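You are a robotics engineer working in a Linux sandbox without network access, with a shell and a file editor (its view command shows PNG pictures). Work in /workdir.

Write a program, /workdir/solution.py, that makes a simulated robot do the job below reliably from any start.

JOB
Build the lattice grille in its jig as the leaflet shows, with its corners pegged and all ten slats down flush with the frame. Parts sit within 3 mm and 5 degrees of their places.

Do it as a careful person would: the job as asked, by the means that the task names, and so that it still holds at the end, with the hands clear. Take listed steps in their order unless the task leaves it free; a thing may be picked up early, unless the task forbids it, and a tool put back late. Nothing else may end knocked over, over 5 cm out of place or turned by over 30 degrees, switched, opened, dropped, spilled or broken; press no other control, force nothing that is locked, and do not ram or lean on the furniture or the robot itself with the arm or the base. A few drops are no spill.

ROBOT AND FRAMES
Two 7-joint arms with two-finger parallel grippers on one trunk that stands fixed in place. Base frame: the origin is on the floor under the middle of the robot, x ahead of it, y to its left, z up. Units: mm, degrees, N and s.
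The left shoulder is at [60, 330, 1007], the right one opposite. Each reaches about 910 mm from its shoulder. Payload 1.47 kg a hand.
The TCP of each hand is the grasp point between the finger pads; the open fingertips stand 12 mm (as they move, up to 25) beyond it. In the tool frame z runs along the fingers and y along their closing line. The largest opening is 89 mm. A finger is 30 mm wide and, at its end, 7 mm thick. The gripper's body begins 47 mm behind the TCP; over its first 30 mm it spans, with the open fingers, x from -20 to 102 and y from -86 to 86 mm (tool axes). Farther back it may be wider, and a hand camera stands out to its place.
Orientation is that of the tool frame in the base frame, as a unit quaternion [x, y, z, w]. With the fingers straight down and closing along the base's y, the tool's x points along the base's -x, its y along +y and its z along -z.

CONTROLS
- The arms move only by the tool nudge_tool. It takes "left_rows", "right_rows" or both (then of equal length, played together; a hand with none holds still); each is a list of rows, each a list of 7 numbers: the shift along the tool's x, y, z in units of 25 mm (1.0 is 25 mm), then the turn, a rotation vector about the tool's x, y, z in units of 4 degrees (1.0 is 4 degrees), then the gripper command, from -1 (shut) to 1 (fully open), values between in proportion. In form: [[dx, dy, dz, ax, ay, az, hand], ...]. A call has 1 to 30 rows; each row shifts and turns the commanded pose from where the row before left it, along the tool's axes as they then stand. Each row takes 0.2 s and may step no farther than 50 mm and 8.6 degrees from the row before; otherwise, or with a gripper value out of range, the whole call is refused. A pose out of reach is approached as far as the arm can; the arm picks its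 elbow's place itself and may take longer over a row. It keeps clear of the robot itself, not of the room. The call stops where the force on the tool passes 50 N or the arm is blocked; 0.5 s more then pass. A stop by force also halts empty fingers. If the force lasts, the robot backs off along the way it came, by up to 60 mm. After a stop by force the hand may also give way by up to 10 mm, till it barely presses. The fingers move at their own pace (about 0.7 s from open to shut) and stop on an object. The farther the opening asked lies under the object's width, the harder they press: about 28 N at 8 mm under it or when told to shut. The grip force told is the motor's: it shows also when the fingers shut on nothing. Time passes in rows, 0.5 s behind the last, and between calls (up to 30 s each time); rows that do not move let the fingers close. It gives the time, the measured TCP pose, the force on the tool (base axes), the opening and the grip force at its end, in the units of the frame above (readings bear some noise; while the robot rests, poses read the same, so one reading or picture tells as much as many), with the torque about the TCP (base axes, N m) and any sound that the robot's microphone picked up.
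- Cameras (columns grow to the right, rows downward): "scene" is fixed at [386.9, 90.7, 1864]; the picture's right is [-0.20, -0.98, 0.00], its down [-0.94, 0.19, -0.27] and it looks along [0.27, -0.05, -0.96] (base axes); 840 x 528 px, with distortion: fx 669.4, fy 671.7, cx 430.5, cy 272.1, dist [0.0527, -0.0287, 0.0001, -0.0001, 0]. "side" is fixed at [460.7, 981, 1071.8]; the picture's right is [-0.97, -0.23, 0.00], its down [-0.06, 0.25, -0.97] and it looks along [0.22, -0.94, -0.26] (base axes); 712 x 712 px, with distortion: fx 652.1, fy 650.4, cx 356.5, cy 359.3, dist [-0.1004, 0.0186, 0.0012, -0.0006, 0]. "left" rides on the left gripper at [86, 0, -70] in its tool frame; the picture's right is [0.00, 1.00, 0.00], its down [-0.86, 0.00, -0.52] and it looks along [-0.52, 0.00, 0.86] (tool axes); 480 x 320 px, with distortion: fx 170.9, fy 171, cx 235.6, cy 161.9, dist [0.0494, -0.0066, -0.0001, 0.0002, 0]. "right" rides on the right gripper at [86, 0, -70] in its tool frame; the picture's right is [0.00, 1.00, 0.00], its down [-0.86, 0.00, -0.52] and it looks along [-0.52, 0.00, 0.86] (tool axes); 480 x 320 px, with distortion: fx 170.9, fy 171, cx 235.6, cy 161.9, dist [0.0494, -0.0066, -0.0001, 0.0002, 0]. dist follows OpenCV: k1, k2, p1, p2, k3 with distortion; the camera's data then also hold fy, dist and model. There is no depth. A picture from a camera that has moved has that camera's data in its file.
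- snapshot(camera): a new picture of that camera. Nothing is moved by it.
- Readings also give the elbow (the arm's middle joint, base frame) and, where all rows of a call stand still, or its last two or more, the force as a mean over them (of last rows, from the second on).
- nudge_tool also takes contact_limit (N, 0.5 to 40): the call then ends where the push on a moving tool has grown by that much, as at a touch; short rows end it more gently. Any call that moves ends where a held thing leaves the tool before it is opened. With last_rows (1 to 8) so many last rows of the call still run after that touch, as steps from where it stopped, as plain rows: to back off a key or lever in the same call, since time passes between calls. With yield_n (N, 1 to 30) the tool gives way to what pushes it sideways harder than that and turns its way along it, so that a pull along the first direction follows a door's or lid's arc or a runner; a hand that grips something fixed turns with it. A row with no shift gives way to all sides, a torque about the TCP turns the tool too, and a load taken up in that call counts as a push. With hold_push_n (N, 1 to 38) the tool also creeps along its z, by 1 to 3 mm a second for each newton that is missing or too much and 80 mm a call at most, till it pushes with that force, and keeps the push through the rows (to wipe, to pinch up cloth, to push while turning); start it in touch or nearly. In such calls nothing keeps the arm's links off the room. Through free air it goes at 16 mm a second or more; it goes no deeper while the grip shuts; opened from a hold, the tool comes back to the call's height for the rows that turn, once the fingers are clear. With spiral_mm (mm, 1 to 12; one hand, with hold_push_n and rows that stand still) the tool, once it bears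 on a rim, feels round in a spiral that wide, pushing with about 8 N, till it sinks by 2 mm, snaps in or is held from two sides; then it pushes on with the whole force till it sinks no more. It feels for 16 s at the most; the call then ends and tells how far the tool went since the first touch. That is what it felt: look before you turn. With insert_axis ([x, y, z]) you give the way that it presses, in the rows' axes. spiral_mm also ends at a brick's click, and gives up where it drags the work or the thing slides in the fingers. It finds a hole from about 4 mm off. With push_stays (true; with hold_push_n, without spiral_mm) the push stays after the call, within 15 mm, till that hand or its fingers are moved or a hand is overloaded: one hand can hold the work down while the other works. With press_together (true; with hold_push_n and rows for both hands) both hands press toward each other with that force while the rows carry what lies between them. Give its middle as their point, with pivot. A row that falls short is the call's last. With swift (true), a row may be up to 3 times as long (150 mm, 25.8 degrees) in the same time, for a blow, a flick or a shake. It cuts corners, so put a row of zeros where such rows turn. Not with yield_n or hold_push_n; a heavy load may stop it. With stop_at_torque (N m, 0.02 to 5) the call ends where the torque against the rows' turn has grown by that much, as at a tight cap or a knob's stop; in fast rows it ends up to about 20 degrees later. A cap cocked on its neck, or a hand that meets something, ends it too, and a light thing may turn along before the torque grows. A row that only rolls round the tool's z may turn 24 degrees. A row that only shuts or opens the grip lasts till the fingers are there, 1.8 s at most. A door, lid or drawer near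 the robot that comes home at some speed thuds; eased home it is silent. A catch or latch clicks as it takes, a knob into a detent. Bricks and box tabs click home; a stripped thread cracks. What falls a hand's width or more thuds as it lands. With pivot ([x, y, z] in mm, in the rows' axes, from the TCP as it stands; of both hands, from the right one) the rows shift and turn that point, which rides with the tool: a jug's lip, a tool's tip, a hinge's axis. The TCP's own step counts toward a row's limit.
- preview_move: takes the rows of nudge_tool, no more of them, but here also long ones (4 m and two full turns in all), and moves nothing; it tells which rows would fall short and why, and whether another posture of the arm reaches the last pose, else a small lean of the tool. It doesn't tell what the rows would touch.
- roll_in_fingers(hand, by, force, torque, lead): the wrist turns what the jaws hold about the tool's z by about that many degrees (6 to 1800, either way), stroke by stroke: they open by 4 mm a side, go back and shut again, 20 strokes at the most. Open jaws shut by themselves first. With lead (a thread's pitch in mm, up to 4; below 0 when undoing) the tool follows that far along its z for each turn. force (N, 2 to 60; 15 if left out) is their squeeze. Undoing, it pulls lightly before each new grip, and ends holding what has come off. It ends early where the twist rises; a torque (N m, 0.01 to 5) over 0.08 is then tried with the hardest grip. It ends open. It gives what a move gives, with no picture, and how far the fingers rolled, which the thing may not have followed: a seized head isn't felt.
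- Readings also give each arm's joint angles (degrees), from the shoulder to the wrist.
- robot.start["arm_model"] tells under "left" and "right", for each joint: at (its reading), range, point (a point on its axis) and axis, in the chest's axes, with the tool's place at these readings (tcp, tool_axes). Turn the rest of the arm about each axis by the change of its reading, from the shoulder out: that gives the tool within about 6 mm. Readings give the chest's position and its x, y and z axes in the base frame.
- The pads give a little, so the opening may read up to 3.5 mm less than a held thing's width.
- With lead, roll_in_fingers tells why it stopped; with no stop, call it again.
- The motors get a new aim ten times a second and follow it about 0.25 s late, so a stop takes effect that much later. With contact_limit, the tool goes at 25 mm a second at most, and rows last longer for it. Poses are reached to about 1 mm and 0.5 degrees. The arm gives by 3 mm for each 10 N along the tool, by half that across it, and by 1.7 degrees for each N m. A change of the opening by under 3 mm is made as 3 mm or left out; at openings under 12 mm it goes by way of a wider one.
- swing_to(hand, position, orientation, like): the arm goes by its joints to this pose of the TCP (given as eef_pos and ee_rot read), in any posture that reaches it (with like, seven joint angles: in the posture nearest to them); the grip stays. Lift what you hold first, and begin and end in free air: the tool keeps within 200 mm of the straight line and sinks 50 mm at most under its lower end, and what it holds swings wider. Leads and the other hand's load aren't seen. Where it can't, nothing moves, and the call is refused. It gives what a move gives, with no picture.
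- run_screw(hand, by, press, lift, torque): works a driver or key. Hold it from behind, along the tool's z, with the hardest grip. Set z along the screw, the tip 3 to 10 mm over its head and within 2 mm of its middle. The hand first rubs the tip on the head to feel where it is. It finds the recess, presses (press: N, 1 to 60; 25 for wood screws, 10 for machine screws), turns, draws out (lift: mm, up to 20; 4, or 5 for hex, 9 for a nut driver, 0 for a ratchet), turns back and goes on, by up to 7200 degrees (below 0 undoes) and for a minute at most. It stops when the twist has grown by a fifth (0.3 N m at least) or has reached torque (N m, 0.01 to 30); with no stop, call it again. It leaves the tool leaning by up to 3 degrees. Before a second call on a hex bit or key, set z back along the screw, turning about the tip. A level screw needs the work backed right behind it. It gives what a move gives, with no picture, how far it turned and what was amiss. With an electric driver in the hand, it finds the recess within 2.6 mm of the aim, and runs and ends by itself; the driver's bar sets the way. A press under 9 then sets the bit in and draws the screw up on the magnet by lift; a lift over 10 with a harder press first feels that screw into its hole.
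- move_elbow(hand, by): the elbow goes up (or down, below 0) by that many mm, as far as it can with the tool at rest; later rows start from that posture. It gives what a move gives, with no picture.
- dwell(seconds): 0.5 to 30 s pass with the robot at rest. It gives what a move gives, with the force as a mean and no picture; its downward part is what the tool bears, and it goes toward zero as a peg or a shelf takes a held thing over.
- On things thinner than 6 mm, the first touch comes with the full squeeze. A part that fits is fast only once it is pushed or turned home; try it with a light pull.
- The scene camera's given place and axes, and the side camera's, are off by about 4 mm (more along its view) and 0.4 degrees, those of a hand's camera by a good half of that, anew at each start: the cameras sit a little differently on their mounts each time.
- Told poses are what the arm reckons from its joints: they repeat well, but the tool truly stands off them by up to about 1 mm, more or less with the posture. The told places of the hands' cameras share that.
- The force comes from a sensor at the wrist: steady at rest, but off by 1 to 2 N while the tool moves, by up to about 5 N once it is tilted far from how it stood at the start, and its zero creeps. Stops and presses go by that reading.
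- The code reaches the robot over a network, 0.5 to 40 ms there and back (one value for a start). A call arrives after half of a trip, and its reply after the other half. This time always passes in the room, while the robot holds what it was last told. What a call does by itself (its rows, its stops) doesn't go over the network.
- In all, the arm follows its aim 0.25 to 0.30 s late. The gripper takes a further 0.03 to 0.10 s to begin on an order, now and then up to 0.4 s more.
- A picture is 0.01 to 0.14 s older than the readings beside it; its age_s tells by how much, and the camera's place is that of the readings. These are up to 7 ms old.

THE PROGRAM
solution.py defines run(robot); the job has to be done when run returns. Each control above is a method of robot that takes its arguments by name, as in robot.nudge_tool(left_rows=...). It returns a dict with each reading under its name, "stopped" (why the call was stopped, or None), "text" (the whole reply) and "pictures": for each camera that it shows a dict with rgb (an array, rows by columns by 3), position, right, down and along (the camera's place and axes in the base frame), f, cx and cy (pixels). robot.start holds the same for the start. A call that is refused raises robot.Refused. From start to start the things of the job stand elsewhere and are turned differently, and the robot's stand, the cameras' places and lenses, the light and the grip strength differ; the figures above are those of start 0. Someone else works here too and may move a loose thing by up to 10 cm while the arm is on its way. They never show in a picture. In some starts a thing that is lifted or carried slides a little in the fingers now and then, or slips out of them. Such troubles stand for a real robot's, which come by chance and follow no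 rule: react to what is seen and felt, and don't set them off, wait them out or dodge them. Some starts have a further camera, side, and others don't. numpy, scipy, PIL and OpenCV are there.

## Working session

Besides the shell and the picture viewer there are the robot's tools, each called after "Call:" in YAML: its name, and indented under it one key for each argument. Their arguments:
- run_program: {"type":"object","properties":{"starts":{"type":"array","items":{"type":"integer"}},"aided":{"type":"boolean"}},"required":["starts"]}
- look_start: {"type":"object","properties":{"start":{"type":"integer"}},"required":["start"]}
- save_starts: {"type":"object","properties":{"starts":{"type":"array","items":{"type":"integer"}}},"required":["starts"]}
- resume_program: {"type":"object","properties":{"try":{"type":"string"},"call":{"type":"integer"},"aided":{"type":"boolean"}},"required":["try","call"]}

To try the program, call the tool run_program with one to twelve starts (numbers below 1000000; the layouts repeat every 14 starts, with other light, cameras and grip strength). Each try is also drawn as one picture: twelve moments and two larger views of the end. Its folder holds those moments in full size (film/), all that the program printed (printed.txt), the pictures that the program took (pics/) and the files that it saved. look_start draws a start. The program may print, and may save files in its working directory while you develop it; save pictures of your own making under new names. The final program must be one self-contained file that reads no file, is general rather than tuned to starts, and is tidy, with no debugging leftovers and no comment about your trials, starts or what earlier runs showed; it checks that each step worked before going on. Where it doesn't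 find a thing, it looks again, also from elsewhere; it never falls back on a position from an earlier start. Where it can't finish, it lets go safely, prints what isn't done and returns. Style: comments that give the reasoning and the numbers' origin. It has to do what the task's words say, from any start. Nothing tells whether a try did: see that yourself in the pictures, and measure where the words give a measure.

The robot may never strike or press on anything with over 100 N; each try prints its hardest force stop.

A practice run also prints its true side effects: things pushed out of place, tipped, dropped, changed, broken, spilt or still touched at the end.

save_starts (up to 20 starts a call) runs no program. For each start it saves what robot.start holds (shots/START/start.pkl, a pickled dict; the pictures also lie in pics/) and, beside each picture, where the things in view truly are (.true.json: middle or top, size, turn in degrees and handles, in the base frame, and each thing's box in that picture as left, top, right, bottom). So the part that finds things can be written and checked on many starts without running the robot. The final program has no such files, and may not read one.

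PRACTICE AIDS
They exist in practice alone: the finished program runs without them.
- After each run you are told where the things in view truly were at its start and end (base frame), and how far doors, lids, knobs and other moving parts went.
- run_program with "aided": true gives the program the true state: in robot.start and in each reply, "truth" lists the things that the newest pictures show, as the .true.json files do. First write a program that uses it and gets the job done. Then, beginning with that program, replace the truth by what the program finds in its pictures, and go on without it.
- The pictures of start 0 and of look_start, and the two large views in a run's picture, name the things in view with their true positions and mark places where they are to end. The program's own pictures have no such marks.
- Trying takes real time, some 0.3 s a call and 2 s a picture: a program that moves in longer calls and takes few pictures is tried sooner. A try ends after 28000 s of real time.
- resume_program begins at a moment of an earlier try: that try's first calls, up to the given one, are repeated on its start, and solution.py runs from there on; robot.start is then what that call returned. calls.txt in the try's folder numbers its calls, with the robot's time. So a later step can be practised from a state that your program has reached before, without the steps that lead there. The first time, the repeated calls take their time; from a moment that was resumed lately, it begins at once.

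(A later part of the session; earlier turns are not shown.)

View /workdir/dev/out/a.png

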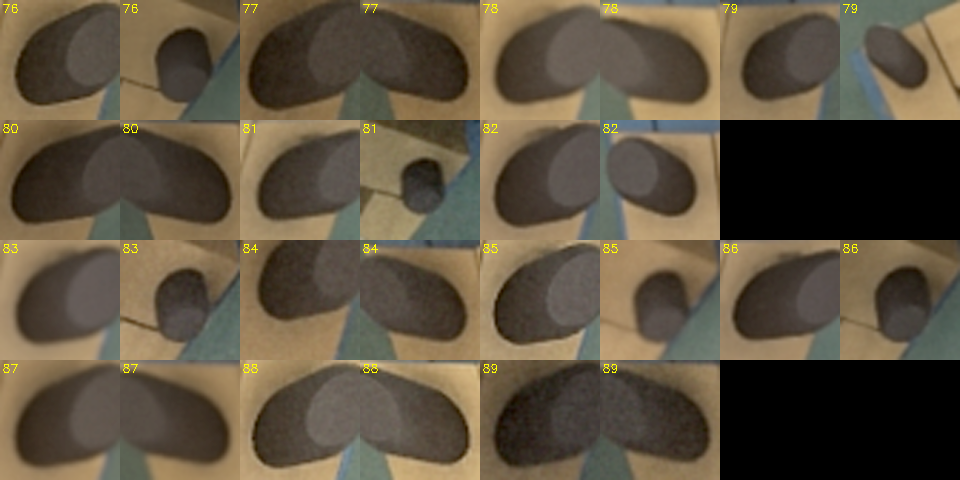

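View /workdir/dev/out/b.png

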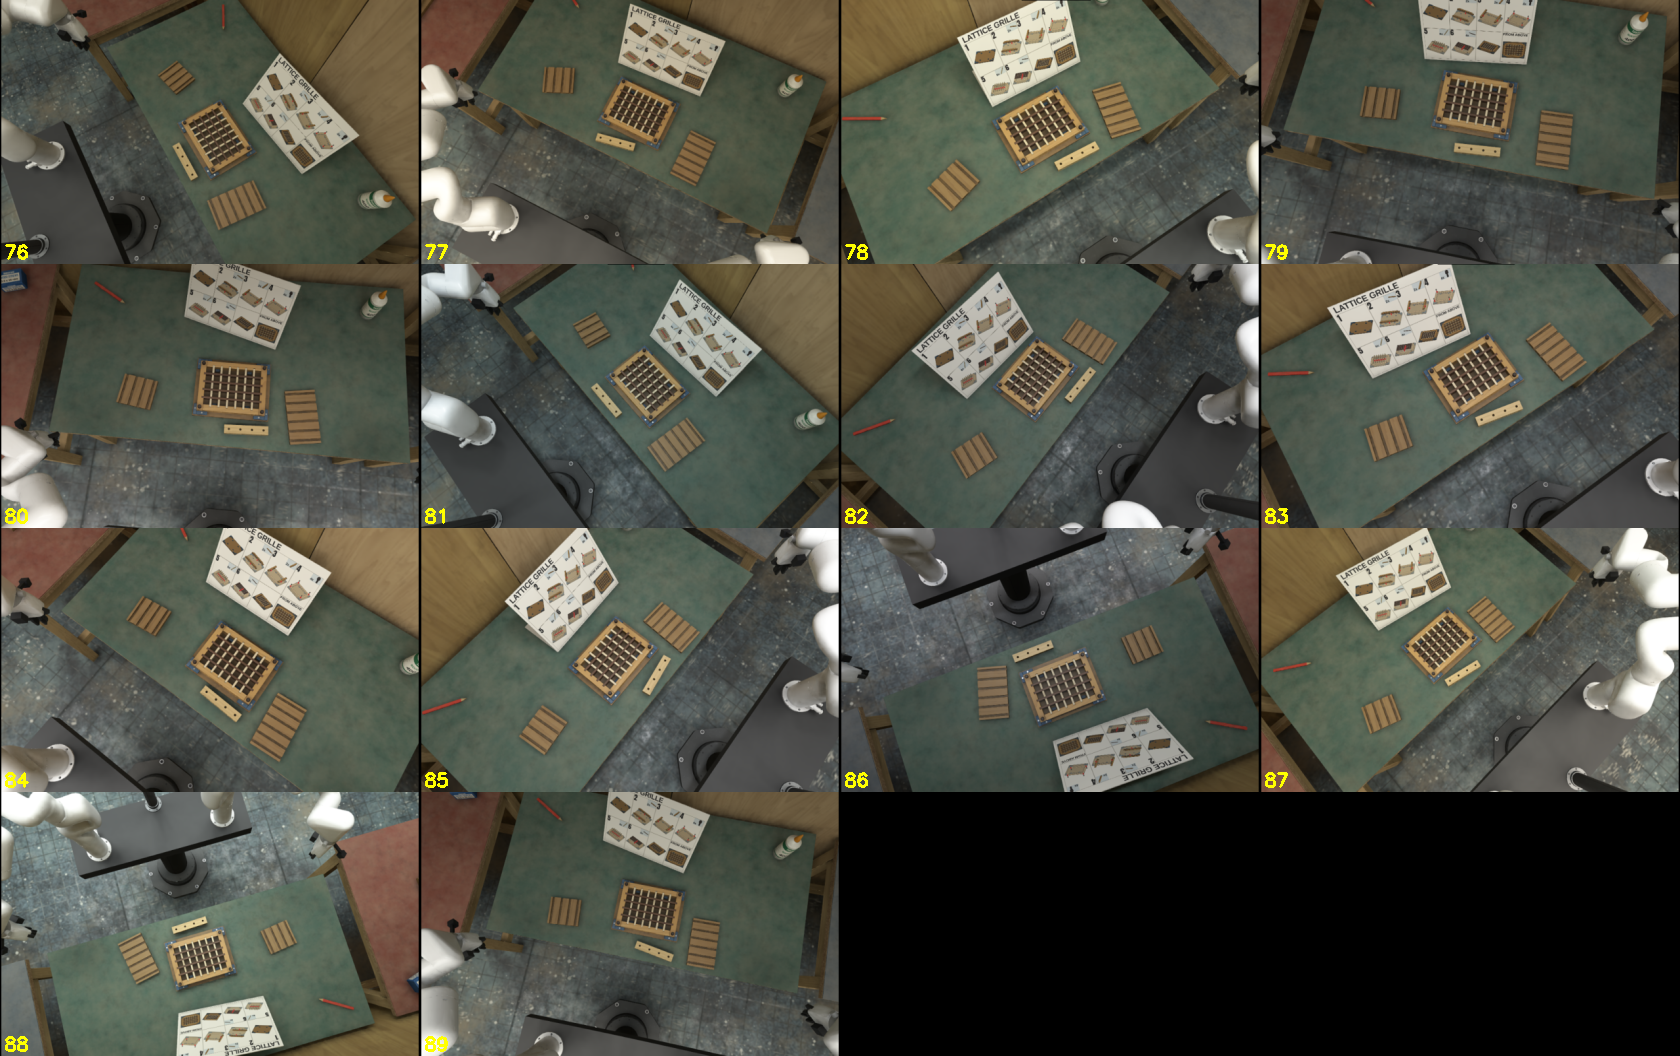

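```bash
cd /workdir; cmp solution.py dev/final_b.py && echo "unchanged since the 14 tries"; grep -n "^import\|^from\|print(" solution.py; grep -n -i "start [0-9]\|layout\|debug\|practice\|earlier run\|pickle\|imread\|imwrite" solution.py
```

```text
unchanged since the 14 tries
14:import collections
15:import functools
16:import itertools
18:import cv2
19:import numpy as np
20:from scipy.ndimage import gaussian_filter1d
21:from scipy.spatial.transform import Rotation
1938:                    print(f"Setback: {trouble}.")
1951:                print(f"Setback: {trouble}.")
1975:        print("The grille is built: frame pegged, all ten slats flush.")
1978:        print(f"Not finished: {trouble}.")
1980:            print(f"Not built in: {count} x {name}.")
1986:        print(f"The arms are not parked: {trouble}.")
```

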